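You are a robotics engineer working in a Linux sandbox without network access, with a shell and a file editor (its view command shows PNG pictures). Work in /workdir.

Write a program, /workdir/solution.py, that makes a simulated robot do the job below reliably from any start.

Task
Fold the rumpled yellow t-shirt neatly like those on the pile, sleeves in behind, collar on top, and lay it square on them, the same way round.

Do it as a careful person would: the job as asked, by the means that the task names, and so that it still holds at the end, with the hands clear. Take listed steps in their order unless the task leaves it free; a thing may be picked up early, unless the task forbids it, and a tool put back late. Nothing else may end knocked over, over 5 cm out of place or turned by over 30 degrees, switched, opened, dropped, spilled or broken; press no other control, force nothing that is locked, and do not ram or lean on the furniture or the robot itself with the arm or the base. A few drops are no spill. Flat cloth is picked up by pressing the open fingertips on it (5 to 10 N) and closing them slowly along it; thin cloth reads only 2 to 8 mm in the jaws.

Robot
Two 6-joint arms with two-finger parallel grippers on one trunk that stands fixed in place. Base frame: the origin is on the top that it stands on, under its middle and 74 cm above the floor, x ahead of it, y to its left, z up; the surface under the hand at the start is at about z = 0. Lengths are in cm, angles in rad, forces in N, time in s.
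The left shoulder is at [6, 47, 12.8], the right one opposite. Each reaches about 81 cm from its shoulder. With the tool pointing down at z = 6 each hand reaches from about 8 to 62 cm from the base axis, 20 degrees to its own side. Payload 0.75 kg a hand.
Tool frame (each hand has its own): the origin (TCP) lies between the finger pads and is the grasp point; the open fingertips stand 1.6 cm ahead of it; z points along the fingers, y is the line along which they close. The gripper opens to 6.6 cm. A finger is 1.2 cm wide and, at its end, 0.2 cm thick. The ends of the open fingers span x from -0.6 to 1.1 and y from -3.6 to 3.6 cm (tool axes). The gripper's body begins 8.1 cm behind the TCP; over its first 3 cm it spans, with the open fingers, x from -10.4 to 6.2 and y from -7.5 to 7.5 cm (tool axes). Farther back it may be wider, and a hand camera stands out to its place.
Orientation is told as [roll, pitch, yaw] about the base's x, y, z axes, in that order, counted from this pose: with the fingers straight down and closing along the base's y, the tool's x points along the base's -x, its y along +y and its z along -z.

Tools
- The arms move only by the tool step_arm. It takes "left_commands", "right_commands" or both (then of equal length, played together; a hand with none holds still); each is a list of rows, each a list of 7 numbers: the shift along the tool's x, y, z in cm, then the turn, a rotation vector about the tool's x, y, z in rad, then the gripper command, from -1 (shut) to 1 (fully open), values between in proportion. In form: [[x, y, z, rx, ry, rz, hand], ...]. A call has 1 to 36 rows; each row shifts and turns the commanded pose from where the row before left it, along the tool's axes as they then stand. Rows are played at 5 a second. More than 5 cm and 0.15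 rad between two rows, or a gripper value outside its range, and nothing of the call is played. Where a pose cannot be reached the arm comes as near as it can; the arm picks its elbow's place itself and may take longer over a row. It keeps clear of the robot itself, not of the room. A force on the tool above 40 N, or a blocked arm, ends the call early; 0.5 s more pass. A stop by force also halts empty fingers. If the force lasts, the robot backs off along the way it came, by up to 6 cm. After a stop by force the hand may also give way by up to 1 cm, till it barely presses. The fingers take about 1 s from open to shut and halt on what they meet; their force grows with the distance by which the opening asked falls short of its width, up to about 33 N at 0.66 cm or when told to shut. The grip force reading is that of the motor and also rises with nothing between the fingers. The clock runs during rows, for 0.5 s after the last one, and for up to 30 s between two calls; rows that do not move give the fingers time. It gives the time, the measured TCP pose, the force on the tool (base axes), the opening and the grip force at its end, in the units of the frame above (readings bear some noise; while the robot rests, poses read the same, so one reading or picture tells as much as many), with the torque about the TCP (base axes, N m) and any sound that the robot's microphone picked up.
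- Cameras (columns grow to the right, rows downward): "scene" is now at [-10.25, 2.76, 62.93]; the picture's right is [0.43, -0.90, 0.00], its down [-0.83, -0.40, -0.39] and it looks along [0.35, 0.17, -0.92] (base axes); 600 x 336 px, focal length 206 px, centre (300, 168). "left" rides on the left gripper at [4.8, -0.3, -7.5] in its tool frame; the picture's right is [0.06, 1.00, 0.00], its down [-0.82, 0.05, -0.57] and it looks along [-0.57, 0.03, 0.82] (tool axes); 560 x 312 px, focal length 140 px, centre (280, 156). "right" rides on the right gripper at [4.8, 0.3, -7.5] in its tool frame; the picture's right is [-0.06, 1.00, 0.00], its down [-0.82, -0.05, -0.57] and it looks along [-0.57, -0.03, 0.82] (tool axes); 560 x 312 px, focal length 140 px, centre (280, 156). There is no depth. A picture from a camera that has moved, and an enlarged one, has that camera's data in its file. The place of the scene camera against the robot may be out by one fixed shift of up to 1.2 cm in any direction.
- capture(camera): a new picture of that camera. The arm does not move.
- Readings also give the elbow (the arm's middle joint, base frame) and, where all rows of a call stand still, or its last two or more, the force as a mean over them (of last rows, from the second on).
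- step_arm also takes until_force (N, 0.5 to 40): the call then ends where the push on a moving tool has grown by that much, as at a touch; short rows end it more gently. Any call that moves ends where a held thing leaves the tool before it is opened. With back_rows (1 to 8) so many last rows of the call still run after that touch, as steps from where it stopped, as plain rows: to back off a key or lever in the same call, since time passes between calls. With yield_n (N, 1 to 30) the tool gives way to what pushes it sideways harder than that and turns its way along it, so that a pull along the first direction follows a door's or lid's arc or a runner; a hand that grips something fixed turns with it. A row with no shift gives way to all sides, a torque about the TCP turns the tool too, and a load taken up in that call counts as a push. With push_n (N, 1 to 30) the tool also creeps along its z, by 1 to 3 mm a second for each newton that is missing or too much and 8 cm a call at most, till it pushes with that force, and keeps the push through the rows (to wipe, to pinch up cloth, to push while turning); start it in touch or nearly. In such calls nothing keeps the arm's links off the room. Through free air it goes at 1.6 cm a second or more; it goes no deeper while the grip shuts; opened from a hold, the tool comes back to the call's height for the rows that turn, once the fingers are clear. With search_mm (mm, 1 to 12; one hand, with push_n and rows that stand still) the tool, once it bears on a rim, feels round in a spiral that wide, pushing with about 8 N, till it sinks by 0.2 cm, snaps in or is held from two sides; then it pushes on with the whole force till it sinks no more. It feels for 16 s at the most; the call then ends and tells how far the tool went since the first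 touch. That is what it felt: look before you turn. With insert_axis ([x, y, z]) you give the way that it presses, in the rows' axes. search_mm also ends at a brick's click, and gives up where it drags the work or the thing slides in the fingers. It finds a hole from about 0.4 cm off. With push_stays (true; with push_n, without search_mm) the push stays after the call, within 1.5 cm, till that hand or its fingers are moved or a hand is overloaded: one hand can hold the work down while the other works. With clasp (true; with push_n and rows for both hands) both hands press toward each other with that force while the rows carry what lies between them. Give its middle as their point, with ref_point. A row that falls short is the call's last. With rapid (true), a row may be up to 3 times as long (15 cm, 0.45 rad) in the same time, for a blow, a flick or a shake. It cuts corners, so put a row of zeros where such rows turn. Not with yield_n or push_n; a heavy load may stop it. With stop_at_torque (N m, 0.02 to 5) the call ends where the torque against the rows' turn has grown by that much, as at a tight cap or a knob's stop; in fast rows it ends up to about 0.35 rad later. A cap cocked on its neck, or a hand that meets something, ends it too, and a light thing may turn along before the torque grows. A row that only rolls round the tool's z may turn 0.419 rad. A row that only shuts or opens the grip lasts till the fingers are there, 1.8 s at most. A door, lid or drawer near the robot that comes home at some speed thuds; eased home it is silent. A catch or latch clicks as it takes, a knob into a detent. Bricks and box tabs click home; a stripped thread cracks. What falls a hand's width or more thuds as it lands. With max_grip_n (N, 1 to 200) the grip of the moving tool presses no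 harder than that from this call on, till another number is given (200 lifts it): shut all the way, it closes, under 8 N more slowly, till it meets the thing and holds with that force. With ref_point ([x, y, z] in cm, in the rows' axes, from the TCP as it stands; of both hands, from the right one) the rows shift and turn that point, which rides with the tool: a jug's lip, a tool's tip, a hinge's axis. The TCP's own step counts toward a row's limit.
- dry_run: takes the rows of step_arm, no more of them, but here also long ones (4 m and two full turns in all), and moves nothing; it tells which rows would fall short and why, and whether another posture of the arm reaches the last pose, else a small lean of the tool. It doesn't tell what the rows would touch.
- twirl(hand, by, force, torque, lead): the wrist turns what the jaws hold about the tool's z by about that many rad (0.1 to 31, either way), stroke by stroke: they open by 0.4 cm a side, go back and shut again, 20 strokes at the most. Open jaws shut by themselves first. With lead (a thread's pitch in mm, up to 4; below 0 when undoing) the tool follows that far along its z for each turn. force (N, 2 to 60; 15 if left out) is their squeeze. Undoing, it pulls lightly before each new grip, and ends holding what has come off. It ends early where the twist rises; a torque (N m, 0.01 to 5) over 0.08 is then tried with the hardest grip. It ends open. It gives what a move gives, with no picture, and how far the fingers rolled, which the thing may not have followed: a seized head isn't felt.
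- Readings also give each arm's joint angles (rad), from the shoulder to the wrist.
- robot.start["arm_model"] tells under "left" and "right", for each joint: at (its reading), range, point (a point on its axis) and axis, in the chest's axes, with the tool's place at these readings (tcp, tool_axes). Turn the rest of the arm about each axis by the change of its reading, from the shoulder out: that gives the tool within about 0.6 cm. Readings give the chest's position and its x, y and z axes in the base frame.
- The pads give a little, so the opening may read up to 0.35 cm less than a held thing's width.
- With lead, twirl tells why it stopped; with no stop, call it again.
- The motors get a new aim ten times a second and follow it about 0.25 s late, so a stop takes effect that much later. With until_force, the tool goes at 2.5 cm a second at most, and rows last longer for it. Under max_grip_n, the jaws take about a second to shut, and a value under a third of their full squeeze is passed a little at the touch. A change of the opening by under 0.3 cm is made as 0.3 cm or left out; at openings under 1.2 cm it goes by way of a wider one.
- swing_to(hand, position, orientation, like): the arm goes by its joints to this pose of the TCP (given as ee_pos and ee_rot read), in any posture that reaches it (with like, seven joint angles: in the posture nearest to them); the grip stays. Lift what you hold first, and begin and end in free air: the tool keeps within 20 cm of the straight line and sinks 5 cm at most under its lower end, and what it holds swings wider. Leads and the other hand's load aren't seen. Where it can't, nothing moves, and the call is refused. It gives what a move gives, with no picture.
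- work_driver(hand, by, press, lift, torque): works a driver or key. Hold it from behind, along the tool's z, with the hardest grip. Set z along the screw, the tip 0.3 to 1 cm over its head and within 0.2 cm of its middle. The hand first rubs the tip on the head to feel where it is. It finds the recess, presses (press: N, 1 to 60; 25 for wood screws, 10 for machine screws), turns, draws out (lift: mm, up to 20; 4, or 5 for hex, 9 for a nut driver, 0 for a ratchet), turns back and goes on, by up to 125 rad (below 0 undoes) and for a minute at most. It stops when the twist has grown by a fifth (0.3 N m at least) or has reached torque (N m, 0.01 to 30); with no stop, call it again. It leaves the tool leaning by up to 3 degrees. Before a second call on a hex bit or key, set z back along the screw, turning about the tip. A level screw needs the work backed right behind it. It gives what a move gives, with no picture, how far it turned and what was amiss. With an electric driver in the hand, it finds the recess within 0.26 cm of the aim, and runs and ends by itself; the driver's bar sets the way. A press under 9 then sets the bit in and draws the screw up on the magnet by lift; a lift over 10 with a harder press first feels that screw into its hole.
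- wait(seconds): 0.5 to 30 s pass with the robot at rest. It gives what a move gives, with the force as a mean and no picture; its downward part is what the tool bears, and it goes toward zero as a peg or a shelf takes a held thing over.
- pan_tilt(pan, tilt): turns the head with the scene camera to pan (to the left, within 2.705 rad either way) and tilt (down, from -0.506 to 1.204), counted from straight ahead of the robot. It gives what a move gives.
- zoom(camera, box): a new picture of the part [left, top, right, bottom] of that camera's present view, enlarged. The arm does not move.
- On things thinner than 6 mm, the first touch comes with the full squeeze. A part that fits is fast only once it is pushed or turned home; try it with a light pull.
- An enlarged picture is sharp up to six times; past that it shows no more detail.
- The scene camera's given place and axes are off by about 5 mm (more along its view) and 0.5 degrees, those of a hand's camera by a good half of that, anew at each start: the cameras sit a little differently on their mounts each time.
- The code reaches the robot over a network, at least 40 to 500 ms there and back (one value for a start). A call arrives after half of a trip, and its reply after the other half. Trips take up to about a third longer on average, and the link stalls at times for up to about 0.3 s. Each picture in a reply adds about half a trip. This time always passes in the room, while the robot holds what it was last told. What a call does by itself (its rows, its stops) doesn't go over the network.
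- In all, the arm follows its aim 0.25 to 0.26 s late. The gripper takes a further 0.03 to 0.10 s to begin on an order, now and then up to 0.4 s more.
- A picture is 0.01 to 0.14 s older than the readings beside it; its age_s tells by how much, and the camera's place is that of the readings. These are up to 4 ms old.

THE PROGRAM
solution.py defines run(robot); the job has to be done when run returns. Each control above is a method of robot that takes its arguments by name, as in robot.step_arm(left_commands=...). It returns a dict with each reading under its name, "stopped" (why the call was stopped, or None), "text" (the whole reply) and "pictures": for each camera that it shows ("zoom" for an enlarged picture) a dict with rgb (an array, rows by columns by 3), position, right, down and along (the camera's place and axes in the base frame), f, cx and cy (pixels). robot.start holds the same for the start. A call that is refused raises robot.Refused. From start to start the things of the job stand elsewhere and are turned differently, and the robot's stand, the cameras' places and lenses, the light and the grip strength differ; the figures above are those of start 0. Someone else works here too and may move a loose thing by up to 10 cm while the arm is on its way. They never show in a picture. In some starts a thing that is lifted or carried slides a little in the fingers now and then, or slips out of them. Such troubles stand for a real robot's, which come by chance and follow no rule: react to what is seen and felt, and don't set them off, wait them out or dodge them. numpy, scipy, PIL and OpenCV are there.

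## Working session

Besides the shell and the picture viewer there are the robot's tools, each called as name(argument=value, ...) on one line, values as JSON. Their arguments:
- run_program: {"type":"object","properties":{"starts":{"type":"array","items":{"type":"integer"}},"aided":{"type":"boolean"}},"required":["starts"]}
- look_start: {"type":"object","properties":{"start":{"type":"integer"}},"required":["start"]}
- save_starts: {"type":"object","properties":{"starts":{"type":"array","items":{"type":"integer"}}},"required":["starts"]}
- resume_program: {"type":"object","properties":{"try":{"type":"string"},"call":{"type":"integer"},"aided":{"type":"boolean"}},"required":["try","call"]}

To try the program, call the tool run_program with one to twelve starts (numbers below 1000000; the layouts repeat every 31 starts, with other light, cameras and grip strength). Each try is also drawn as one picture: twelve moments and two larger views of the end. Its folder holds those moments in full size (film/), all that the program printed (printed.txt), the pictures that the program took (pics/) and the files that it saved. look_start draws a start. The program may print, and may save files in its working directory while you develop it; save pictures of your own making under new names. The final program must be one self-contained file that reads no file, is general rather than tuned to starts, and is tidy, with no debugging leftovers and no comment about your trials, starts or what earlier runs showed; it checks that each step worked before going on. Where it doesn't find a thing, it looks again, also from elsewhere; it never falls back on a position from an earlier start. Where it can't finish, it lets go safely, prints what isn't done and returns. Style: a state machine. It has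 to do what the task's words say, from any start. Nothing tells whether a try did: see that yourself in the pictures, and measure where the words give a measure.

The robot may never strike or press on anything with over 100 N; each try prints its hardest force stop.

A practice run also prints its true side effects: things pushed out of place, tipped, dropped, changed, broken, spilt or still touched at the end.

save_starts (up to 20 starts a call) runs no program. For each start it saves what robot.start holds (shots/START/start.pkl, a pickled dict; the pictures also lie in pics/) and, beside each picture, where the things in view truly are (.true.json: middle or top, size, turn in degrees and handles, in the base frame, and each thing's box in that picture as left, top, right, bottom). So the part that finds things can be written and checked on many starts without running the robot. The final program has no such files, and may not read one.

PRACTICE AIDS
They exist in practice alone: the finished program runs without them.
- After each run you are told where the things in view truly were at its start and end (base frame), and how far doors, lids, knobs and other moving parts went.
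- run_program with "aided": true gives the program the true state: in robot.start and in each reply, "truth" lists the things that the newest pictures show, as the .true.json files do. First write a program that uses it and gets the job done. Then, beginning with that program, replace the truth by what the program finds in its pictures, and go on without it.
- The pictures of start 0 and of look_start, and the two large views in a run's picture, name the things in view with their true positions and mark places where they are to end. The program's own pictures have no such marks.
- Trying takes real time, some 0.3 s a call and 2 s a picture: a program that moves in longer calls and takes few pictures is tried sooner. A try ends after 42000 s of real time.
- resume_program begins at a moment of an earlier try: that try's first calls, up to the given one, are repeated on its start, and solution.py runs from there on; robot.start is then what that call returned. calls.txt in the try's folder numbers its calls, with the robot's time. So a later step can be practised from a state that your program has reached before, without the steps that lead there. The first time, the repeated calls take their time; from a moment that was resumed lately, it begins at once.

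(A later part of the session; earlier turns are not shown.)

```bash
cd /workdir; cat src/f_plan.py src/g_hands.py
```

```text
# ---------------------------------------------------------------- planning

TWIST_STEP = math.radians(10)
TWISTS = TWIST_STEP * np.arange(-14, 15)
TILTS = np.radians(np.arange(-30, 51, 5))
LEANS = turn([(0, 0, 0)] + [angle * at_height(direction(azimuth), 0.0) for angle in np.radians(np.arange(12, 100, 12))
                            for azimuth in np.radians(np.arange(0, 360, 20))])


def pose_costs(side, point, axes, pile, partner=None):
    """How awkward poses are: out of reach, or near the post, the pile, the table or the other hand."""
    span, stoop, bend, forearm = arm_posture(side, point + 1.0 * UP, axes)
    roll = np.arctan2((forearm * axes[..., 1]).sum(-1), -(forearm * axes[..., 0]).sum(-1))
    cost = 8 * excess(span - WRIST_REACH + 0.3) + 0.1 * excess(span - 55) + 1000 * excess(stoop - STOOP + 0.02)
    cost += 100 * excess(bend - WRIST_BEND + 0.08)
    sideways = unit(np.cross(UP, forearm))
    droop = (np.cross(sideways, forearm) * axes[..., 2]).sum(-1)
    cost += 30 * excess(0.3 - droop) + 30 * excess(np.abs(roll) - 2.5)
    hull = point + np.swapaxes(axes @ GRIPPER_HULL.T, -1, -2)
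    arm = (point - HAND * axes[..., 2])[..., None, :] - forearm[..., None, :] * np.array([[0], [9], [18]])
    cost += 0.2 * excess(16 - np.linalg.norm(arm[..., 0, :2] - SHOULDER[side][:2], axis=-1))
    gap = np.minimum(post_distance(hull).min(-1), post_distance(arm).min(-1) - 3.5)
    cost += 0.5 * excess(5 - gap) + 15 * excess(2.8 - gap)
    cost += 5 * excess(1 - hull[..., 2].min(-1))
    if pile.distance(point) < 25 and point[2] < 25:
        cost += 5 * excess(2 - np.maximum(pile.distance(hull), hull[..., 2] - Pile.HEIGHT).min(-1))
    if partner is not None:
        middle = (point[:2] + partner[:2]) / 2
        cost += 3 * excess(((hull[..., :2] - middle) @ unit(partner[:2] - middle)).max(-1) + 2.5)
    return cost + (1.0 if point[2] < 10 else 0.3) * (1 + axes[..., 2, 2]) + (point[2] < 10) * 2 * axes[..., 2, 1] ** 2


class Pinch:
    """Where the fingers are to pinch, and the heading of the line along which they close."""

    def __init__(self, point, closing, height=0.3, strictness=4.0):
        self.point, self.closing, self.strictness = at_height(point, height), closing, strictness


class Plan:
    """Poses for one hand or two along legs of points, so that the cloth in the fingers is twisted little.

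    A hand starts with a Pinch or from the pose in which it holds cloth already. A leg gives each
    hand an array of points.
    """

    def __init__(self, pile, starts, legs, twist_cost=1.0):
        self.pile, self.twist_cost, sides = pile, twist_cost, list(starts)
        first = {side: start.point if isinstance(start, Pinch) else start[0] for side, start in starts.items()}
        lines = {side: np.vstack([first[side]] + [leg[side] for leg in legs]) for side in sides}
        ends = np.cumsum([0] + [len(leg[sides[0]]) for leg in legs])
        self.cost, poses = 0.0, {}
        for side in sides:
            cost, axes = self._axes_along(side, starts[side], lines[side], lines.get(OTHER[side]))
            self.cost += cost
            poses[side] = list(zip(lines[side], axes))
        self.starts = {side: poses[side][0] for side in sides}
        self.legs = [{side: poses[side][a + 1:b + 1] for side in sides} for a, b in zip(ends, ends[1:])]

    def _axes_along(self, side, start, points, partners):
        """Chooses first the yaw at each point and then the lean, each time for the whole way at once."""
        pinching = isinstance(start, Pinch)
        if partners is None:
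            partners, turns = [None] * len(points), np.zeros(len(points))
        else:
            turns = np.unwrap([heading(between) for between in partners - points])
        natural = (start.closing - QUARTER if pinching else yaw_of(start[1])) + turns - turns[0]
        bearings = np.unwrap([bearing(side, point) for point in points])
        yaws = list((bearings + wrapped(natural - bearings, TWIST_STEP))[:, None] + TWISTS)
        options = [LEANS @ tool_axes(yaw[:, None], 0.0) for yaw in yaws]
        if pinching:
            options[0] = tool_axes(yaws[0][:, None], TILTS)
            first = start.strictness * wrapped(yaws[0] - natural[0], math.pi) ** 2 + 0.15 * TWISTS ** 2
        else:
            yaws[0] = bearings[:1] + wrapped(natural[0] - bearings[0])
            options[0], first = start[1][None, None], 0.0
        costs = [pose_costs(side, *stop) for stop in zip(points, options, itertools.repeat(self.pile), partners)]
        twists = [after - before[:, None] for before, after in zip(yaws, yaws[1:])]
        total, chosen = cheapest_chain(
            [first + costs[0].min(1)] + [0.35 * (cost.min(1) + 0.05 * TWISTS ** 2) for cost in costs[1:]],
            [3 * self.twist_cost * (twist - shared) ** 2 + 50 * excess(np.abs(twist) - 1)
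             for twist, shared in zip(twists, np.diff(turns))])
        options = [option[index] for option, index in zip(options, chosen)]
        _, leans = cheapest_chain([cost[index] * (1 if k else 4) for k, (cost, index) in enumerate(zip(costs, chosen))],
                                  [6 * (1 - before[..., 2] @ after[..., 2].T) for before, after in zip(options, options[1:])])
        return total, [option[index] for option, index in zip(options, leans)]


class EdgePlan(Plan):
    """Poses for two hands that hold folded cloth by its creases, each with one finger under it.

    A tool is rolled about its crease, pitched about the line between the hands as the cloth comes
    to hang, and swivelled a little about the vertical if need be. edge_of tells for each hand
    whether it holds the shirt's right crease (1) or its left one (-1).
    """

    ROLL, PITCH, SWIVEL = np.radians(np.mgrid[14:105:15, -45:91:15, -30:31:15].reshape(3, -1))

    def __init__(self, pile, starts, legs, edge_of):
        self.edge_of = edge_of
        super().__init__(pile, starts, legs)

    def _axes_along(self, side, start, points, partners):
        grips = (turn(np.outer(self.SWIVEL, UP)) @ turn(np.outer(self.PITCH, (-self.edge_of[side], 0, 0)))
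                 @ turn(np.outer(self.ROLL, (0, -1, 0))))
        hanging = np.clip((points[:, 2] - points[-1, 2]) / 15, 0, 1)
        strains = [(6 - 5 * share) * (self.PITCH - 0.8 * share) ** 2 + (3 - 2 * share) * (self.ROLL - 0.8 - 0.4 * share) ** 2
                   + 6 * self.SWIVEL ** 2 for share in hanging]
        chains = []
        for upright in tool_axes(np.array([QUARTER, -QUARTER]), 0.0):
            options = [turn(heading(between) * UP) @ grips @ upright for between in partners - points]
            costs = [0.35 * (pose_costs(side, point, option, self.pile, partner) + strain)
                     for point, option, partner, strain in zip(points, options, partners, strains)]
            if isinstance(start, Pinch):
                costs[0] = 3 * costs[0] + 1000 * (self.ROLL > self.ROLL.min()) + 8 * self.PITCH ** 2 + 10 * self.SWIVEL ** 2
            else:
                options[0], costs[0] = start[1][None], np.zeros(1)
            steps = [3 - before.reshape(-1, 9) @ after.reshape(-1, 9).T for before, after in zip(options, options[1:])]
            total, chosen = cheapest_chain(costs, [3 * step + 20 * excess(step - 1) for step in steps])
            chains.append((total, [option[index] for option, index in zip(options, chosen)]))
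        return min(chains, key=cost_of)


def cost_of(option):
    return option[0]


def cheapest_chain(costs, step_costs):
    """One choice from each list of costs, so that they and the steps between them cost least: (cost, choices)."""
    total, came_from = costs[0], []
    for cost, step in zip(costs[1:], step_costs):
        ways = total[:, None] + step
        came_from.append(ways.argmin(0))
        total = ways.min(0) + cost
    chosen = [total.argmin()]
    for links in reversed(came_from):
        chosen.insert(0, links[chosen[0]])
    return float(total.min()), chosen


def slope_down(length, drag, end_height=1.2):
    """The profile, as (way still to go, height), on which hanging cloth of this length is laid down."""
    share = np.linspace(0, 1, 9)
    return np.stack([(length + drag) * (1 - share), end_height + (length + 2.5 - end_height) * (1 - share ** 1.35)], -1)


def lay_points(spot, way, profile):
    """The points of a hand that follows a profile along a way and ends above spot."""
    return at_height(np.asarray(spot)[:2] - profile[:, :1] * way, profile[:, 1])


def post_gap(side, points, height):
    """How far ahead of the post an arm passes on its way to points at this height; negative if it passes behind."""
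    shoulder = SHOULDER[side][:2]
    offset = points[..., :2] - shoulder
    post = POST_FOOT[:2] + np.multiply.outer((height + 8) / POST_TOP[2], (POST_TOP - POST_FOOT)[:2]) - shoulder
    share = np.clip((offset * post).sum(-1) / ((offset * offset).sum(-1) + 1e-6), 0, 1)
    nearest = share[..., None] * offset - post
    return np.linalg.norm(nearest, axis=-1) * np.where((share < 1) & (nearest[..., 0] < 0), -1, 1)


def detour(side, points):
    """The shifts that take points out of the zone above the shoulder and keep the arm off the post."""
    offset = points[..., :2] - SHOULDER[side][:2]
    shift = unit(offset) * np.maximum(20 - np.linalg.norm(offset, axis=-1, keepdims=True), 0)
    shift[..., 0] += 1.2 * np.maximum(15 - post_gap(side, points, points[..., 2]), 0)
    return at_height(shift, 0.0)


def with_detour(ways, weights):
    """The ways of two hands, shifted alike as far as either of them needs it."""
    left, right = (detour(side, ways[side]) for side in SIDES)
    shift = np.where(np.abs(left) > np.abs(right), left, right) * np.reshape(weights, (-1, 1))
    return {side: way + shift for side, way in ways.items()}


def lift_points(starts, ends, count=6):
    """Ways on which two hands rise early, turn about each other and keep the cloth between them spread."""
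    share = np.linspace(0, 1, count + 1)[1:]
    first, last = (pair["left"] - pair["right"] for pair in (starts, ends))
    angles = heading(first) + share ** 1.5 * wrapped(heading(last) - heading(first))
    spans = np.interp(share, (0, 1), (np.linalg.norm(first[:2]), np.linalg.norm(last[:2])))
    start, end = sum(starts.values()) / 2, sum(ends.values()) / 2
    middles = start + (end - start) * np.stack([share ** 1.5, share ** 1.5, 1 - (1 - share) ** 2], -1)
    ways = {side: middles + at_height(SIGN[side] * spans[:, None] / 2 * direction(angles), 0.0) for side in SIDES}
    return with_detour(ways, np.minimum(3 * (1 - share), 1))


def hang_and_lay(starts, ends, way, profile):
    """Two legs: from the pinches up into a hang, and from there down along a profile to the ends."""
    lay = {side: lay_points(ends[side], way, profile) for side in SIDES}
    raised = {side: at_height(starts[side], max(starts[side][2], 3) + 1) for side in SIDES}
    lift = lift_points(raised, {side: lay[side][0] for side in SIDES})
    return [{side: np.vstack([raised[side], lift[side]]) for side in SIDES}, {side: lay[side][1:] for side in SIDES}]


# ---------------------------------------------------------------- handling cloth

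class Hands:
    """Pinches cloth, carries it and lets go of it."""

    TRAVEL_HEIGHT, HOVER_HEIGHT = 13.0, 2.6
    PINCH_FORCE, SPREAD_FORCE, DRIFT = 8.0, 4.0, 0.4
    SCOOP_FORCE, SCOOP_OPENING, SCOOP_DEPTH = 6.0, 5.0, 3.4
    LAYER = 0.078
    REST = {side: outward(side, (33, 47 * SIGN[side], 24), 0.0) for side in SIDES}

    def __init__(self, arms):
        self.arms = arms

    def _route(self, side, point, axes):
        """A way to a pose above the things on the table, turning the wrist the way that is free."""
        start, start_axes = self.arms.aim[side]
        start = at_height(start, max(start[2], self.TRAVEL_HEIGHT))
        end = at_height(point, max(point[2] + 2, self.TRAVEL_HEIGHT) if point[2] < self.TRAVEL_HEIGHT else point[2])
        middle = (start + end) / 2
        middle[0] = max(middle[0], min(20.0, 34.0 - abs(middle[1])))
        middle += detour(side, middle)
        twists = [wrapped(yaw_of(each) - bearing(side, place)) for place, each in ((start, start_axes), (end, axes))]
        lean = (lean_of(start_axes) + lean_of(axes)) / 2
        halfway = turn(lean) @ tool_axes(bearing(side, middle) + sum(twists) / 2, 0.0)
        return [(start, start_axes), (middle, halfway), (end, axes), (point, axes)]

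    def go(self, poses, openings=None):
        self.arms.move({side: self._route(side, *pose) for side, pose in poses.items()}, openings=openings)

    def park(self):
        """Takes the hands out of the camera's view, keeping most of their twist."""
        poses = {}
        for side in SIDES:
            (point, axes), rest = self.arms.aim[side], self.REST[side][0]
            if np.linalg.norm(point - rest) > 1:
                twist = np.clip(wrapped(yaw_of(axes) - bearing(side, point)), -1.6, 1.6)
                poses[side] = rest, tool_axes(bearing(side, rest) + twist, 0.0)
        if poses:
            self.go(poses)

    def _short_of(self, poses, width):
        return {side: pose for side, pose in poses.items() if not self.arms.holds_cloth(side) or self.arms.width(side) < width}

    def pinch(self, poses, opening, ridges=1):
        """Pinches so many layers up into a ridge; a hand that gets too few tries again, wider and harder."""
        arms = self.arms
        self.go({side: (point + self.HOVER_HEIGHT * UP, axes) for side, (point, axes) in poses.items()},
                dict.fromkeys(poses, opening))
        for attempt in range(3):
            if attempt:
                self.spread_and_let_go(poses, opening)
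                opening = min(opening + 0.8, FULL_OPENING)
                arms.move({side: [(arms.aim[side][0] + 1.5 * UP, None)] for side in poses})
                arms.move({side: [(point + self.HOVER_HEIGHT * UP, axes)] for side, (point, axes) in poses.items()},
                          2.0, dict.fromkeys(poses, opening))
            self._touch({side: point for side, (point, _) in poses.items()})
            self._press(poses, self.PINCH_FORCE + 2 * attempt + 0.4 * ridges)
            arms.work_fingers(dict.fromkeys(poses, 0.0), 3 + round(opening / 2))
            arms.flush()
            poses = self._short_of(poses, (1.8 * ridges - 1.15) * self.LAYER)
            if not poses:
                return
        raise Setback("the fingers did not catch the cloth")

    @staticmethod
    def _fingers(axes):
        """For a tool that is rolled over a crease: the way from its lower finger to the upper one, and into the cloth."""
        upwards = np.sign(axes[2, 1]) * axes[:, 1]
        return upwards, unit(at_height(upwards + axes[:, 2], 0.0))

    def scoop(self, poses, layers):
        """Pins folded cloth with the inner fingers at these poses, while the outer ones sweep its edges up against them."""
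        arms, opening = self.arms, self.SCOOP_OPENING
        half_gaps = {side: opening / 2 * self._fingers(axes)[0] for side, (_, axes) in poses.items()}
        sweeps = {side: half_gap * (1, 1, -1) for side, half_gap in half_gaps.items()}
        poses = {side: (point - sweeps[side], axes) for side, (point, axes) in poses.items()}
        hover = {side: (point + (self.HOVER_HEIGHT + 1) * UP, axes) for side, (point, axes) in poses.items()}
        self.go(hover, dict.fromkeys(poses, opening))
        arms.move({side: [(point - UP, axes)] for side, (point, axes) in hover.items()})
        self._touch({side: point for side, (point, _) in poses.items()})
        self._press(poses, self.SCOOP_FORCE)
        arms.work_fingers(dict.fromkeys(poses, 0.0), 7, sweeps)
        arms.pause(poses, 1)
        arms.flush()
        if self._short_of(poses, (layers - 2) * self.LAYER):
            self.slide_out(poses)
            raise Setback("the fingers did not get round all the layers")

    def slide_out(self, sides):
        """Opens the upper fingers and draws the lower ones out from under the creases."""
        ways = {side: self._fingers(self.arms.aim[side][1]) for side in sides}
        self.arms.work_fingers(dict.fromkeys(sides, 1.6), 2, {side: 0.5 * upwards for side, (upwards, _) in ways.items()})
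        self.arms.pause(sides, 1)
        self.arms.work_fingers(dict.fromkeys(sides, 4.0), 4,
                               {side: 1.4 * upwards - 4.3 * inwards for side, (upwards, inwards) in ways.items()})
        self._lift_off(sides)

    def _touch(self, points):
        """Lowers the hovering fingertips onto the cloth, allowing for their lag and their drift from the shoulder."""
        arms = self.arms
        points = {side: point - at_height(self.DRIFT * direction(bearing(side, point)), 0.0) for side, point in points.items()}
        if max(np.linalg.norm(arms.lag(side)[:2]) for side in points) > 1.0:
            arms.move({side: [(at_height(point - arms.lag(side), arms.aim[side][0][2] - 0.7), None)]
                       for side, point in points.items()})
        arms.move({side: [(point - arms.lag(side) + rise * UP, None) for rise in (0.9, -0.1 - 5 * give(side, point))]
                   for side, point in points.items()}, 1.5)

    def _press(self, sides, force):
        """Feels its way down till the fingertips bear on something, and queues the rest of the push."""
        arms = self.arms
        for attempt in range(4):
            arms.queue({side: [(arms.aim[side][0] - UP * np.clip(
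                (force - arms.push(side)) * give(side, arms.aim[side][0]), -0.3, 1.0), None)] for side in sides})
            if attempt == 3 or all(arms.push(side) > 0.35 * force for side in sides):
                return arms.pause(sides, 1)
            arms.flush()

    def carry(self, leg, speed, rest=0):
        """Takes the held cloth along a leg of a plan, lets it come to rest and makes sure that it is still held."""
        self.arms.queue(leg, speed)
        self.arms.pause(leg, rest)
        self.arms.flush()
        if not all(self.arms.holds_cloth(side) for side in leg):
            raise Setback("the cloth slipped out of the fingers")

    def lay(self, leg, speed, exact=1):
        """Carries along a leg, making up for the joints' lag on so many of its last points."""
        count = len(leg["left"])
        self.carry({side: poses[:-exact] for side, poses in leg.items()}, speed)
        for first in range(count - exact, count, 3):
            lags = {side: np.clip(self.arms.lag(side), -2, 2) for side in leg}
            self.carry({side: [(point - lags[side], axes) for point, axes in poses[first:first + 3]]
                        for side, poses in leg.items()}, speed if first + 3 < count else min(speed, 2.0))

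    def let_go(self, sides, opening=3.5, sweep=(0.0, 0.0)):
        """Opens and lifts the fingers, which first sweep the pinched ridge flat if asked."""
        self.arms.work_fingers(dict.fromkeys(sides, opening), 2)
        self.arms.pause(sides, 2)
        self._lift_off(sides, sweep)

    def _lift_off(self, sides, sweep=(0.0, 0.0)):
        arms = self.arms
        swept = {side: arms.aim[side][0] + at_height(sweep, 0.0) for side in sides}
        arms.queue({side: [(point, None), (point + 3 * UP - 2 * arms.aim[side][1][:, 2], None)]
                    for side, point in swept.items()}, 2.0)
        arms.flush()

    def withdraw(self, side):
        """Opens a hand wherever it has got to and takes it to its rest by the joints."""
        arms = self.arms
        arms.work_fingers({side: 3.5}, 2)
        arms.pause([side], 2)
        with contextlib.suppress(Setback):
            arms.move({side: [(at_height(arms.aim[side][0], max(arms.aim[side][0][2], self.TRAVEL_HEIGHT)), None)]})
        arms.resync()
        arms.swing(side, *self.REST[side])

    def set_down(self, height):
        """Queues the lowering of both hands till their fingertips bear lightly on something at this height."""
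        arms = self.arms
        arms.queue({side: [(arms.aim[side][0] - (arms.place(side)[2] - height + self.SPREAD_FORCE * give(
            side, arms.aim[side][0])) * UP, None)] for side in SIDES}, 1.0)

    def spread_and_let_go(self, sides, opening, shift=(0.0, 0.0)):
        """Opens fingers whose tips bear on the cloth, which draws the pinched ridge out again, and lifts them."""
        self.arms.work_fingers(dict.fromkeys(sides, opening), 3 + round(opening / 2), dict.fromkeys(sides, at_height(shift, 0.0)))
        self.arms.pause(sides, 1)
        self._lift_off(sides)
```

```bash
cd /workdir; cat src/h_survey.py src/b_motion.py
```

```text
# ---------------------------------------------------------------- where to work

def reach_cost(side, points, height=0.0):
    """How awkward it is for a hand to work above these points of the table."""
    distance = np.linalg.norm(points - SHOULDER[side][:2], axis=-1)
    stretch = np.hypot(distance, max(height - 13, 0)) - 0.5 * min(height, 14)
    return (0.01 * excess(stretch - 56) + 0.5 * excess(stretch - 69) + 0.2 * excess(22 - distance)
            + 0.5 * excess(12 - post_gap(side, points, height)))


def pair_cost(points, height=0.0):
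    """How awkward it is for both hands to work above their points at once."""
    cost = 30 * excess(-0.1 - unit(points["left"] - points["right"])[..., 1])
    for side in SIDES:
        arm, other = (points[each] - SHOULDER[side][:2] for each in (side, OTHER[side]))
        share = np.clip((other * arm).sum(-1) / ((arm * arm).sum(-1) + 1e-6), 0, 1)
        cost += reach_cost(side, points[side], height)
        cost += 0.1 * excess(13 - np.linalg.norm(other - share[..., None] * arm, axis=-1))
    return cost


def snug_cost(points):
    """How awkward it is for hands that work close together to lean away from each other."""
    return sum(20 * excess(0.2 - (unit(points[side] - points[OTHER[side]])
                                  * unit(SHOULDER[side][:2] - points[side])).sum(-1)) for side in SIDES)


def both_ways(first, second):
    """The two ways to share two things out between the hands."""
    return [{"left": first, "right": second}, {"left": second, "right": first}]


class Floor:
    """How ill each point of the table suits cloth that only lies there, and cloth that has to be seen and pinched."""

    def __init__(self, eyes):
        points, edge = TABLE_GRID.points(), eyes.table.top.field
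        self.things = things = np.minimum(eyes.table.things.field, eyes.pile.distance(points))
        hidden = eyes.behind_pile(eyes.PILE_MARGIN).field
        self.blocked = excess(1.5 - things) + 0.03 * excess(5 - things)
        self.loose = 0.15 * np.minimum(self.blocked, 16) + 0.08 * np.clip(edge + 2, 0, 12) + 0.1 * np.clip(2 - hidden, 0, 4)
        self.firm = excess(2.5 - np.minimum(things, hidden)) + excess(edge + 2.5) + 0.05 * excess(edge + 6)
        self.middles = points[(self.firm < 0.5) & (np.abs(points[..., 1]) < 44) & (points[..., 0] > 0) & (points % 2 == 0).all(-1)]
        room = np.minimum(things, -edge) - 0.3 * np.linalg.norm(points - (25, 0), axis=-1)
        self.middle = points.reshape(-1, 2)[room.argmax()]


def sampled(field, points):
    cells = np.clip(np.round(TABLE_GRID.cells(points)).astype(int), 0, np.array(TABLE_GRID.shape) - 1)
    return field[cells[..., 0], cells[..., 1]]


class Places:
    """The frames in which the shirt lies fairly free on the table, with the cost of each.

    The shirt is given by the points of its body and by those of its sleeves, which may ride up on things.
    """

    def __init__(self, floor, body, sleeves):
        self.floor, footprint = floor, np.vstack([body, sleeves])
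        origins, angles, costs = [], [], []
        for angle in np.radians(np.arange(-180, 180, 7.5)):
            turned = Frame((0, 0), angle).world(footprint)
            origins.append(floor.middles - turned.mean(0))
            angles.append(np.full(len(floor.middles), angle))
            points = origins[-1][:, None] + turned
            costs.append(sampled(floor.loose, points).sum(1) + sampled(floor.blocked, points[:, :len(body)]).max(1)
                         + 0.01 * np.linalg.norm(floor.middles - (20, 0), axis=1))
        costs = np.concatenate(costs)
        kept = costs < costs.min() + 30
        self.origins, self.angles, self.costs = np.vstack(origins)[kept], np.concatenate(angles)[kept], costs[kept]
        self.v = direction(self.angles)
        self.u = self.v[:, ::-1] * (1, -1)

    def world(self, local):
        return self.origins + local[0] * self.u + local[1] * self.v

    def pair(self, spots, shift=(0, 0), height=0.0):
        """The cost in each frame of having the hands above these spots."""
        return pair_cost({side: self.world(np.add(spot, shift)) for side, spot in spots.items()}, height)

    def firm(self, *spots):
        """The cost in each frame of needing these spots on the table and in plain view."""
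        return sum(sampled(self.floor.firm, self.world(spot)) for spot in spots)

    def lay(self, spots, way, profile):
        """The cost in each frame of laying cloth down along a way, with the hands ending on these spots."""
        return self.pair(spots) + self.pair(spots, -profile[0, 0] * np.array(way), profile[0, 1])

    def best(self, costs):
        total = self.costs + costs
        return float(total.min()), Frame(self.origins[total.argmin()], self.angles[total.argmin()])


def lattice(us, vs):
    return np.array([(u, v) for u in us for v in vs], float)


# The shirt's parts and pinches in its own frame, and the ways of the hands as (way still to go, height).
BODY = lattice(np.linspace(-HALF_WIDTH, HALF_WIDTH, 9), np.linspace(-LENGTH, -2, 11))
SLEEVES = np.array([(way * u, v) for way in (1, -1) for u, v in ((19, -7), (24, -10), (18, -12), (21.5, -14), (19, -18))])
DIAGONAL = Frame((-4.75, -26.75), -2.25)
TOP_PINCH, HEM_PINCH = -3.3, 2.0 - LENGTH
SHOULDER_SPOT, CORNER_SPOT = (12.3, -4.0), (13.4, HEM_PINCH)
SHEET_SLOPE = slope_down(40, 6)
DIAGONAL_SLOPE = slope_down(30, 6, 1.5)
TRAIL_SLOPE = slope_down(51, 4, 6)
FIRST_FOLD_SLOPE = np.array([(41, 35.5), (35, 32), (29, 25.5), (23, 18.5), (16, 13), (10, 8.2), (5, 4.5), (0, 1.0)])
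SECOND_FOLD_RISE = np.array([(1.8, 5), (5.5, 10), (10.5, 14.5), (15, 16.5), (19, 16.5)])
SECOND_FOLD_SLOPE = np.array([(14, 11.8), (9.5, 8.2), (4.7, 4.4), (0, 1.0)])
HALF_LEVEL, GRIP_LEVEL, HALF_FOLD_TRAVEL = -20.6, -6.0, 23.0
HALF_FOLD_RISE = np.array([(25, 4), (29, 8.5), (35, 12.5)])
HALF_FOLD_SLOPE = np.array([(24, 13), (15, 13), (9.5, 12.5), (5.5, 9), (2.5, 5.3), (0, 1.5)])
PACKET_SLOPE = np.array([(19, 19.5), (19, 15.5), (14.5, 13.3), (9.5, 10.3), (4.5, 6.5), (1.2, 3.9), (0, 2.2)])


def fold_spots(way, top_hand):
    """The ends of a side's crease, shared out between the hands."""
    return {top_hand: np.array([way * CREASE, TOP_PINCH]), OTHER[top_hand]: np.array([way * HEM_CREASE, HEM_PINCH])}


def across(spot, right_hand):
    """A spot on the shirt's right and its mirror image, shared out between the hands."""
    return {right_hand: np.array(spot), OTHER[right_hand]: np.array(spot) * (-1, 1)}


class Survey:
    """The best places on this table for each step, as (cost, frame), with an eye to the steps that follow."""

    def __init__(self, eyes):
        self.pile, self.floor = eyes.pile, Floor(eyes)
        self.edge_of = {side: -int(SIGN[side]) if self.pile.frame.v[0] > 0 else int(SIGN[side]) for side in SIDES}
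        self.strips = {key: place for way in (1, -1) for key, place in self._strips(way).items()}

    def _strips(self, way):
        """Where to lay the shirt as its first side is folded, by that side and the hand at the collar."""
        body = BODY.copy()
        body[:, 0] = way * np.minimum(way * body[:, 0], CREASE)
        places = Places(self.floor, np.unique(body, axis=0), SLEEVES[way * SLEEVES[:, 0] < 0])
        later = np.minimum(*(places.pair(spots) + places.pair(spots, (way * 19, 0), 15)
                             for spots in (fold_spots(-way, side) for side in SIDES)))
        later += places.firm(*lattice((-CREASE, CREASE), (TOP_PINCH, -22, HEM_PINCH)), (0, 0), (0, -LENGTH))
        middle = {side: np.array([(CREASE - 2) * self.edge_of[side], HALF_LEVEL]) for side in SIDES}
        later += places.pair(middle) + places.pair(middle, (0, HALF_FOLD_RISE[-1, 0] - HALF_FOLD_TRAVEL), HALF_FOLD_RISE[-1, 1])
        later += places.pair(middle, (0, -HALF_FOLD_TRAVEL))
        later += snug_cost({side: places.world(spot + (0, -8)) for side, spot in middle.items()})
        later += 0.5 * places.firm(*lattice((-CREASE, 0, CREASE), [HALF_LEVEL - HALF_FOLD_TRAVEL - 1]))
        later += sum(0.15 * excess(11 - sampled(self.floor.things, places.world(spot)))
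                     for spot in lattice((-CREASE, CREASE), [GRIP_LEVEL - HALF_FOLD_TRAVEL]))
        later += 0.3 * wrapped(places.angles - self.pile.frame.angle) ** 2
        return {(way, side): places.best(later + places.lay(fold_spots(way, side), (way, 0), FIRST_FOLD_SLOPE))
                for side in SIDES}

    def _flat(self):
        """The places for the whole shirt, and the cost in each of going on to fold it."""
        places = Places(self.floor, BODY, SLEEVES)
        later = np.min([cost + places.pair(fold_spots(way, side))
                        + places.firm(*fold_spots(way, side).values(), (way * 14, -LENGTH), (way * 14, -30))
                        for (way, side), (cost, _) in self.strips.items()], 0)
        return places, later + places.firm((-8, 0), (8, 0))

    @functools.cache
    def sheet(self, spot, right_hand):
        """Where to lay the whole shirt, held by its shoulders or by the corners of its hem."""
        places, later = self._flat
        way = (0, 1 if spot == SHOULDER_SPOT else -1)
        return places.best(later + places.lay(across(spot, right_hand), way, SHEET_SLOPE))

    @functools.cache
    def diagonal(self, first, way):
        """Where to lay the shirt out between a cuff, in the first hand and on this side, and the far corner of its hem."""
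        def placed(points):
            local = DIAGONAL.local(points)
            return np.stack([way * local[..., 0], -np.abs(local[..., 1])], -1)

        places = Places(self.floor, placed(BODY[DIAGONAL.local(BODY)[:, 1] < 1]), placed(SLEEVES))
        later = np.minimum(*(places.pair({side: placed(spot) for side, spot in across(SHOULDER_SPOT, hand).items()})
                             + self.sheet(SHOULDER_SPOT, hand)[0] for hand in SIDES))
        later += places.firm(*placed(lattice((-12, 0, 12), [-2])))
        if way < 0:
            later += 10 + min(self.sheet(CORNER_SPOT, hand)[0] for hand in SIDES) - min(self.strips.values(), key=cost_of)[0]
        return places.best(later + places.lay(across((way * 24, 0), first), (0, 1), DIAGONAL_SLOPE))

    @functools.cache
    def trail(self, side):
        """Where one hand draws the hanging shirt out, so that the other hand reaches its far end."""
        places = Places(self.floor, lattice((-6, 0, 6), np.arange(-48, -5, 4)), lattice([0], (-4, 0)))
        costs = sum(places.pair({side: (0, 0), OTHER[side]: (0, v)}) + places.firm((0, v)) for v in (-48, -38))
        costs += reach_cost(side, places.world((0, -TRAIL_SLOPE[0, 0])), TRAIL_SLOPE[0, 1])
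        costs += min(self.diagonal(side, way)[0] for way in (1, -1))
        return places.best(costs + 4 * (1 - np.cos(places.angles - SIGN[side] * math.pi / 4)))


# ---------------------------------------------------------------- motion

class Arms:
    """Moves both hands through poses, each the fingertips' place and the tool's axes in the base frame.

    Rows are queued, and flush() plays them in short calls.
    """

    ROW_SHIFT, ROW_TURN = 4.5, 0.14
    ROWS_PER_CALL, ROWS_WITH_CLOTH = 16, 9
    LARGEST_LAG, FRICTION = 5.5, 3.0

    def __init__(self, robot):
        self.robot = robot
        self.reading = robot.start
        self.rows = []
        self.aim = {side: self.pose(side) for side in SIDES}
        self.opening = {side: self.width(side) for side in SIDES}

    def pose(self, side):
        axes = Rotation.from_euler("xyz", self.reading[side + "_ee_rot"]).as_matrix() @ TOOL_DOWN
        return np.array(self.reading[side + "_ee_pos"], float) + axes @ FINGERTIP, axes

    def place(self, side):
        return self.pose(side)[0]

    def lag(self, side):
        """How far the soft joints have left a hand from its aim."""
        return self.place(side) - self.aim[side][0]

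    def width(self, side):
        return float(self.reading[side + "_grip_width"])

    def push(self, side):
        """How hard a hand that has just come down presses on what is under it."""
        return self.reading[side + "_ft_force"][2] - self.FRICTION

    def holds_cloth(self, side):
        return self.opening[side] == 0 and 0.04 < self.width(side) < 2.5

    def resync(self):
        """Starts afresh from where the hands are measured to be."""
        self.rows = []
        self.reading = self.robot.wait(seconds=0.5)
        self.aim = {side: self.pose(side) for side in SIDES}
        self.opening = {side: 0.0 if self.width(side) < 1.2 else self.width(side) for side in SIDES}

    def step(self, poses=None, openings=None):
        """Queues one row."""
        row = {}
        for side in SIDES:
            (point, axes), opening = self.aim[side], self.opening[side]
            self.aim[side] = next_point, next_axes = (poses or {}).get(side, (point, axes))
            self.opening[side] = (openings or {}).get(side, opening)
            shift = next_point - point - (next_axes - axes) @ FINGERTIP
            grip = min(2 * self.opening[side] / FULL_OPENING - 1, 1)
            command = [float(value) for value in (*(axes.T @ shift), *turn_between(axes, next_axes), grip)]
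            row[side] = command, next_point, side in (poses or {}) or side in (openings or {})
        self.rows.append(row)

    def pause(self, sides, rows):
        for _ in range(rows):
            self.step({side: self.aim[side] for side in sides})

    def work_fingers(self, openings, rows, shifts=None):
        """Queues an even change of the openings; a slight roll keeps the rows from waiting for the fingers."""
        starts = {side: (*self.aim[side], self.opening[side]) for side in openings}
        for row in range(1, rows + 1):
            roll, share = turn((0, 0, 0.004 * (row % 2))), row / rows
            self.step({side: (point + share * shifts[side] if shifts else point, axes @ roll)
                       for side, (point, axes, _) in starts.items()},
                      {side: (1 - share) * opening + share * openings[side] for side, (_, _, opening) in starts.items()})

    def flush(self):
        while self.rows:
            most = self.ROWS_WITH_CLOTH if any(0.04 < self.width(side) < 2.5 for side in SIDES) else self.ROWS_PER_CALL
            size = math.ceil(len(self.rows) / math.ceil(len(self.rows) / most))
            part, self.rows = self.rows[:size], self.rows[size:]
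            sides = [side for side in SIDES if any(row[side][2] for row in part)]
            self.reading = self.robot.step_arm(**{side + "_commands": [row[side][0] for row in part] for side in sides})
            if self.reading["stopped"]:
                raise Setback("a move was stopped: " + str(self.reading["stopped"]))
            if "out of reach" in self.reading["text"] or any(
                    np.linalg.norm(self.place(side) - part[-1][side][1]) > self.LARGEST_LAG for side in sides):
                raise Setback("a hand fell short of its pose")

    def queue(self, ways, speed=ROW_SHIFT, openings=None):
        """Queues the hands' lists of (point, axes or None) to be gone through together, at speed cm a row."""
        here = {side: self.aim[side] for side in ways}
        fine = []
        for index in range(max(map(len, ways.values()))):
            goal = {}
            for side, way in ways.items():
                point, axes = way[min(index, len(way) - 1)]
                goal[side] = np.asarray(point, float), here[side][1] if axes is None else axes
            count = 1 + int(8 * self._rows_needed(here, goal, speed))
            fine += [{side: within_reach(side, *pose) for side, pose in poses.items()}
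                     for poses in self._between(here, goal, count)]
            here = goal
        for poses, following in zip(fine, fine[1:] + [None]):
            if following is None or self._rows_needed(self.aim, following, speed) > 1:
                count = 1 + int(self._rows_needed(self.aim, poses, self.ROW_SHIFT))
                for row in self._between(self.aim, poses, count):
                    self.step(row, openings)

    def move(self, ways, speed=ROW_SHIFT, openings=None):
        self.queue(ways, speed, openings)
        self.flush()

    @staticmethod
    def _between(starts, ends, count):
        lines = {side: (*starts[side], point - starts[side][0], turn_between(starts[side][1], axes))
                 for side, (point, axes) in ends.items()}
        return [{side: (point + share * shift, axes @ turn(share * twist))
                 for side, (point, axes, shift, twist) in lines.items()} for share in np.arange(1, count + 1) / count]

    def _rows_needed(self, starts, ends, speed):
        return max(max(np.linalg.norm(point - starts[side][0]) / speed,
                       np.linalg.norm(turn_between(starts[side][1], axes)) / self.ROW_TURN)
                   for side, (point, axes) in ends.items())

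    def swing(self, side, point, axes):
        """Goes to a pose by the joints, which frees a stuck arm and makes its aim exact again."""
        angles = Rotation.from_matrix(axes @ TOOL_DOWN).as_euler("xyz")
        self.reading = self.robot.swing_to(hand=side, position=(point - axes @ FINGERTIP).tolist(),
                                           orientation=angles.tolist(), like=[0.0, -0.3, 0.0, 1.7, 0.0, 1.7, 0.0])
        self.aim[side] = (point, axes) if np.linalg.norm(self.place(side) - point) < 3 else self.pose(side)
```

```bash
cd /workdir; cat src/a_geometry.py
```

```text
import contextlib
import enum
import functools
import itertools
import math

import cv2
import numpy as np
from scipy.optimize import least_squares
from scipy.spatial.transform import Rotation

SIDES = ("left", "right")
OTHER = {"left": "right", "right": "left"}
SIGN = {"left": 1.0, "right": -1.0}
UP = np.array([0.0, 0.0, 1.0])
QUARTER = math.pi / 2

# The robot (cm, rad).
SHOULDER = {side: np.array([6.0, 47.0 * SIGN[side], 12.8]) for side in SIDES}
UPPER_ARM, FOREARM, HAND = 30.6, 30.0, 21.6
WRIST_REACH, WRIST_BEND, STOOP = 59.0, 2.08, 1.2
TOOL_DOWN = np.diag([-1.0, 1.0, -1.0])
FULL_OPENING = 6.6
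FINGERTIP = np.array([0.25, 0.0, 1.6])
GRIPPER_HULL = np.array(
    [[6.2, 0, -7], [2.5, 7.5, -8.1], [2.5, -7.5, -8.1], [-2.5, 7.5, -8.1], [-2.5, -7.5, -8.1],
     [2.5, 0, -8.1], [2, 4, -4], [2, -4, -4], [-10.4, 2.5, -8.1], [-10.4, -2.5, -8.1],
     [-13, 0, -12], [4, 0, -14], [4, 4, -20], [4, -4, -20]]) - FINGERTIP
POST_FOOT, POST_TOP = np.array([1.0, 0.0, 0.0]), np.array([-16.0, 0.0, 52.0])
HEAD, HEAD_RADIUS = np.array([-14.0, 0.0, 61.0]), 9.0
POST_RADIUS, POST_FOOT_RADIUS, ARM_FOOT_RADIUS = 2.5, 5.0, 10.7


class Setback(Exception):
    """A step did not work; the job looks again and goes on from what it sees."""


class OutOfReach(Setback):
    """The hands cannot do a step where the shirt lies."""


# ---------------------------------------------------------------- geometry

def unit(vector):
    vector = np.asarray(vector, float)
    return vector / (np.linalg.norm(vector, axis=-1, keepdims=True) + 1e-9)


def heading(vector):
    return math.atan2(vector[1], vector[0])


def direction(angle):
    return np.stack([np.cos(angle), np.sin(angle)], -1)


def wrapped(angle, period=2 * math.pi):
    return (angle + period / 2) % period - period / 2


def at_height(xy, z):
    xy = np.asarray(xy, float)[..., :2]
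    return np.concatenate([xy, np.broadcast_to(z, xy.shape[:-1])[..., None]], -1)


def turn(rotation_vector):
    return Rotation.from_rotvec(rotation_vector).as_matrix()


def turn_between(start, end):
    """The rotation vector, in the axes of start, that leads from start to end."""
    return Rotation.from_matrix(start.T @ end).as_rotvec()


def tool_axes(yaw, tilt):
    """The tool leaning by tilt towards yaw, its fingers closing level and across yaw."""
    yaw, tilt = np.broadcast_arrays(yaw, tilt)
    ahead, sine, cosine = at_height(direction(yaw), 0.0), np.sin(tilt)[..., None], np.cos(tilt)[..., None]
    return np.stack([-cosine * ahead - sine * UP, np.cross(UP, ahead), sine * ahead - cosine * UP], -1)


def lean_of(axes):
    """The level rotation vector by which a tool leans away from straight down."""
    return unit(np.cross(-UP, axes[:, 2])) * math.acos(np.clip(-axes[2, 2], -1, 1))


def yaw_of(axes):
    """The yaw that a tool has when it is stood upright."""
    return heading(-(turn(-lean_of(axes)) @ axes)[:, 0])


def bearing(side, point):
    return heading(np.asarray(point)[:2] - SHOULDER[side][:2])


def outward(side, point, tilt):
    """The pose at point with the tool leaning straight away from the arm's shoulder."""
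    return np.asarray(point, float), tool_axes(bearing(side, point), tilt)


def give(side, point):
    """By how many cm a hand's aim has to sink for each newton that it is to press at this point."""
    return (np.linalg.norm((point - SHOULDER[side])[:2]) / 28) ** 1.8 / 28


def arm_posture(side, point, axes):
    """Shoulder-to-wrist distance, upper arm's stoop, wrist's bend and forearm's direction for poses."""
    wrist = point - HAND * axes[..., 2] - SHOULDER[side]
    span = np.linalg.norm(wrist, axis=-1)
    inner = np.arccos(np.clip((span ** 2 + FOREARM ** 2 - UPPER_ARM ** 2) / (2 * span * FOREARM), -1, 1))
    slope = np.arctan2(np.hypot(wrist[..., 0], wrist[..., 1]), wrist[..., 2])
    forearm = at_height(unit(wrist[..., :2]) * np.sin(slope + inner)[..., None], np.cos(slope + inner))
    return span, slope - inner, np.arccos(np.clip((forearm * axes[..., 2]).sum(-1), -1, 1)), forearm


def within_reach(side, point, axes):
    """The nearest pose that the arm holds without stretching out or overbending its wrist."""
    for _ in range(400):
        span, stoop, bend, _ = arm_posture(side, point, axes)
        if span <= WRIST_REACH and stoop <= STOOP and bend <= WRIST_BEND:
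            break
        away = unit(point - SHOULDER[side])
        if axes[:, 2] @ away > 0.9:
            point = point - 0.1 * away
        else:
            axes = turn(0.01 * unit(np.cross(axes[:, 2], away))) @ axes
    return point, axes


def post_distance(points):
    """The distance of points from the head and the post that carries it."""
    along = POST_TOP - POST_FOOT
    share = np.clip((points - POST_FOOT) @ along / (along @ along), 0, 1)
    return np.minimum(np.linalg.norm(points - POST_FOOT - share[..., None] * along, axis=-1) - POST_RADIUS,
                      np.linalg.norm(points - HEAD, axis=-1) - HEAD_RADIUS)


def excess(values):
    """The squares of what lies above zero."""
    return np.maximum(values, 0) ** 2


def box_distance(local, half_size):
    """Signed distance of points from a rectangle about the origin."""
    beyond = np.abs(local) - half_size
    return np.linalg.norm(np.maximum(beyond, 0), axis=-1) + np.minimum(beyond.max(-1), 0)


class Frame:
    """Axes on the table: v runs towards a shirt's collar and u to the right of that."""

    def __init__(self, origin, angle):
        self.origin = np.asarray(origin, float)
        self.angle = float(angle)
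        self.v = direction(self.angle)
        self.u = np.array([self.v[1], -self.v[0]])

    def world(self, local):
        local = np.asarray(local, float)
        return self.origin + local[..., :1] * self.u + local[..., 1:] * self.v

    def local(self, points):
        offset = np.asarray(points, float)[..., :2] - self.origin
        return np.stack([offset @ self.u, offset @ self.v], -1)

    def moved(self, local=(0.0, 0.0), twist=0.0):
        return Frame(self.world(local), self.angle + twist)
```

```bash
cd /workdir; cat dev/t_edge.py | head -60; cat dev/piles.py | head -50; ls runs/018_start25 runs/018_start25/* | head -40; cat runs/018_start25/log.txt | tail -20
```

```text
import sys; sys.path.insert(0,'/workdir/dev')
from fake import *
import devsol as D,os,io,contextlib
os.makedirs('/workdir/runs/fake_start25',exist_ok=True); os.chdir('/workdir/runs/fake_start25')
for s in sys.argv[1].split(','):
    V={**D.BASE,'verbose':0,'TIME_LIMIT':400,**eval(sys.argv[2] if len(sys.argv)>2 else '{}')}; p=D.Puppet(Fake(int(s)),False,V); j=D.Dev(p,V,p); plans=[]
    f=p.planned; p.planned=lambda job,best:(plans.append(best[0]),f(job,best))
    with contextlib.redirect_stdout(io.StringIO()): j.run()
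    E=D.EdgePlan
    for P in plans:
        if not isinstance(P,E): continue
        print('==',s,round(P.cost,1))
        seq={x:[P.starts[x]]+[q for l in P.legs for q in l[x]] for x in SIDES}
        for x in SIDES:
            o=[]
            for (q,R),(q2,_) in zip(seq[x],seq[OTHER[x]]):
                g=turn(np.outer(E.SWIVEL,UP))@turn(np.outer(E.PITCH,(-P.edge_of[x],0,0)))@turn(np.outer(E.ROLL,(0,-1,0)))
                best=min(((np.abs(turn(heading(q2-q)*UP)@g@u-R).sum((1,2)),k) for k,u in enumerate(tool_axes(np.array([QUARTER,-QUARTER]),0.0))),key=lambda t:t[0].min()); i=best[0].argmin()
                o.append('z%.0f:%.0f/%.0f/%.0f(%.0f)'%(q[2],*np.degrees([E.ROLL[i],E.PITCH[i],E.SWIVEL[i]]),pose_costs(x,q,R,P.pile,q2)))
            print(x[0],best[1],' '.join(o))
import sys; sys.path.insert(0,'/workdir/dev')
from layouts import layout
PILES={}
for s in range(31):
    (c,yaw),far,box=layout(s); PILES[s]=(c[0],c[1],(yaw+90+180)%360-180)
runs/018_start25/calls.txt
runs/018_start25/film.png
runs/018_start25/printed.txt
runs/018_start25/solution.py

runs/018_start25:
calls.txt
film
film.png
pics
printed.txt
solution.py

runs/018_start25/film:
00_0s.png
01_12s.png
02_24s.png
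03_36s.png
04_47s.png
05_61s.png
06_80s.png
07_94s.png
08_106s.png
09_120s.png
10_136s.png
11_149s.png

runs/018_start25/pics:
104_zoom.json
104_zoom.pngcat: runs/018_start25/log.txt: No such file or directory
```

```bash
cd /workdir; python dev/t_edge.py 25,5,9,27 2>&1 | tail -20; cat runs/018_start25/printed.txt | tail -30
```

```text
== 25 25.0
l 1 z0:14/30/-15(2) z4:29/15/0(1) z14:44/15/0(0) z23:44/15/0(0) z24:44/15/0(0) z25:44/0/0(0) z26:59/0/0(0) z26:59/0/0(1) z22:59/0/0(0) z20:59/15/0(0) z16:59/15/0(0) z13:44/15/0(0) z10:44/15/0(0) z8:44/15/0(1)
r 1 z0:14/30/15(2) z4:29/15/0(1) z14:44/15/0(0) z23:59/15/0(0) z24:59/15/0(0) z25:59/15/0(0) z26:59/15/0(0) z26:59/15/15(1) z22:59/15/15(0) z20:59/15/0(0) z16:59/15/0(0) z13:44/15/0(0) z10:44/15/0(0) z8:44/15/0(1)
== 5 26.1
l 1 z0:14/30/-15(1) z4:29/15/0(1) z14:44/15/0(0) z23:44/15/0(0) z24:44/15/0(0) z25:44/0/0(0) z26:59/0/0(0) z26:74/0/-15(1) z22:59/0/-15(1) z20:59/15/-15(0) z16:59/15/0(0) z13:59/15/0(0) z10:44/15/0(0) z8:44/15/0(1)
r 1 z0:14/30/15(2) z4:29/15/0(1) z14:44/15/0(0) z23:44/15/0(0) z24:44/15/0(0) z25:44/15/0(0) z26:44/15/0(0) z26:44/0/0(0) z22:44/0/0(0) z20:44/15/0(0) z16:44/15/0(0) z13:44/15/0(0) z10:44/15/0(0) z8:44/15/0(1)
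== 9 24.1
l 1 z0:14/30/-15(1) z4:29/15/0(1) z14:44/15/0(0) z23:44/15/0(0) z24:44/15/0(0) z25:44/15/0(0) z26:59/15/0(0) z26:59/15/0(1) z22:59/15/0(0) z20:59/15/0(0) z16:59/15/0(0) z13:44/15/0(0) z10:44/15/0(0) z8:44/15/0(1)
r 1 z0:14/30/15(2) z4:29/15/0(1) z14:44/15/0(0) z23:59/15/0(0) z24:59/15/0(0) z25:59/15/0(0) z26:59/15/0(0) z26:59/15/15(1) z22:59/15/15(0) z20:59/15/0(0) z16:59/15/0(0) z13:44/15/0(0) z10:44/15/0(0) z8:44/15/0(1)
== 27 27.0
l 0 z0:14/-30/15(1) z4:29/-15/0(1) z14:44/0/0(0) z23:44/15/0(0) z24:44/15/0(0) z25:44/15/0(0) z26:44/15/0(0) z26:44/15/0(0) z22:44/15/0(0) z20:44/15/0(0) z16:44/15/0(0) z13:44/15/0(0) z10:44/15/0(0) z8:44/15/0(1)
r 1 z0:14/30/15(2) z4:29/15/0(1) z14:29/15/0(0) z23:29/30/0(0) z24:29/30/0(0) z25:29/30/0(0) z26:29/30/0(0) z26:29/30/0(0) z22:29/30/0(0) z20:29/30/0(0) z16:29/30/-15(0) z13:29/0/15(1) z10:29/0/15(0) z8:29/0/15(1)
149.2 [33.16, 47.09, 24.99] ['stopped', 'text', 'time', 'left_ee_pos', 'left_ee_rot', 'left_ft_force', 'left_wrist_torque', 'left_grip_width', 'left_grasp_force', 'left_joint angles', 'left_elbow', 'right_ee_pos', 'right_ee_rot', 'right_ft_force', 'right_wrist_torque', 'right_grip_width', 'right_grasp_force', 'right_joint angles', 'right_elbow', 'chest position', 'chest axes', 'head pan, tilt', '2.18 times; it has an f, cx and cy of its own', 'truth', 'pictures', 'arm_model']
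```

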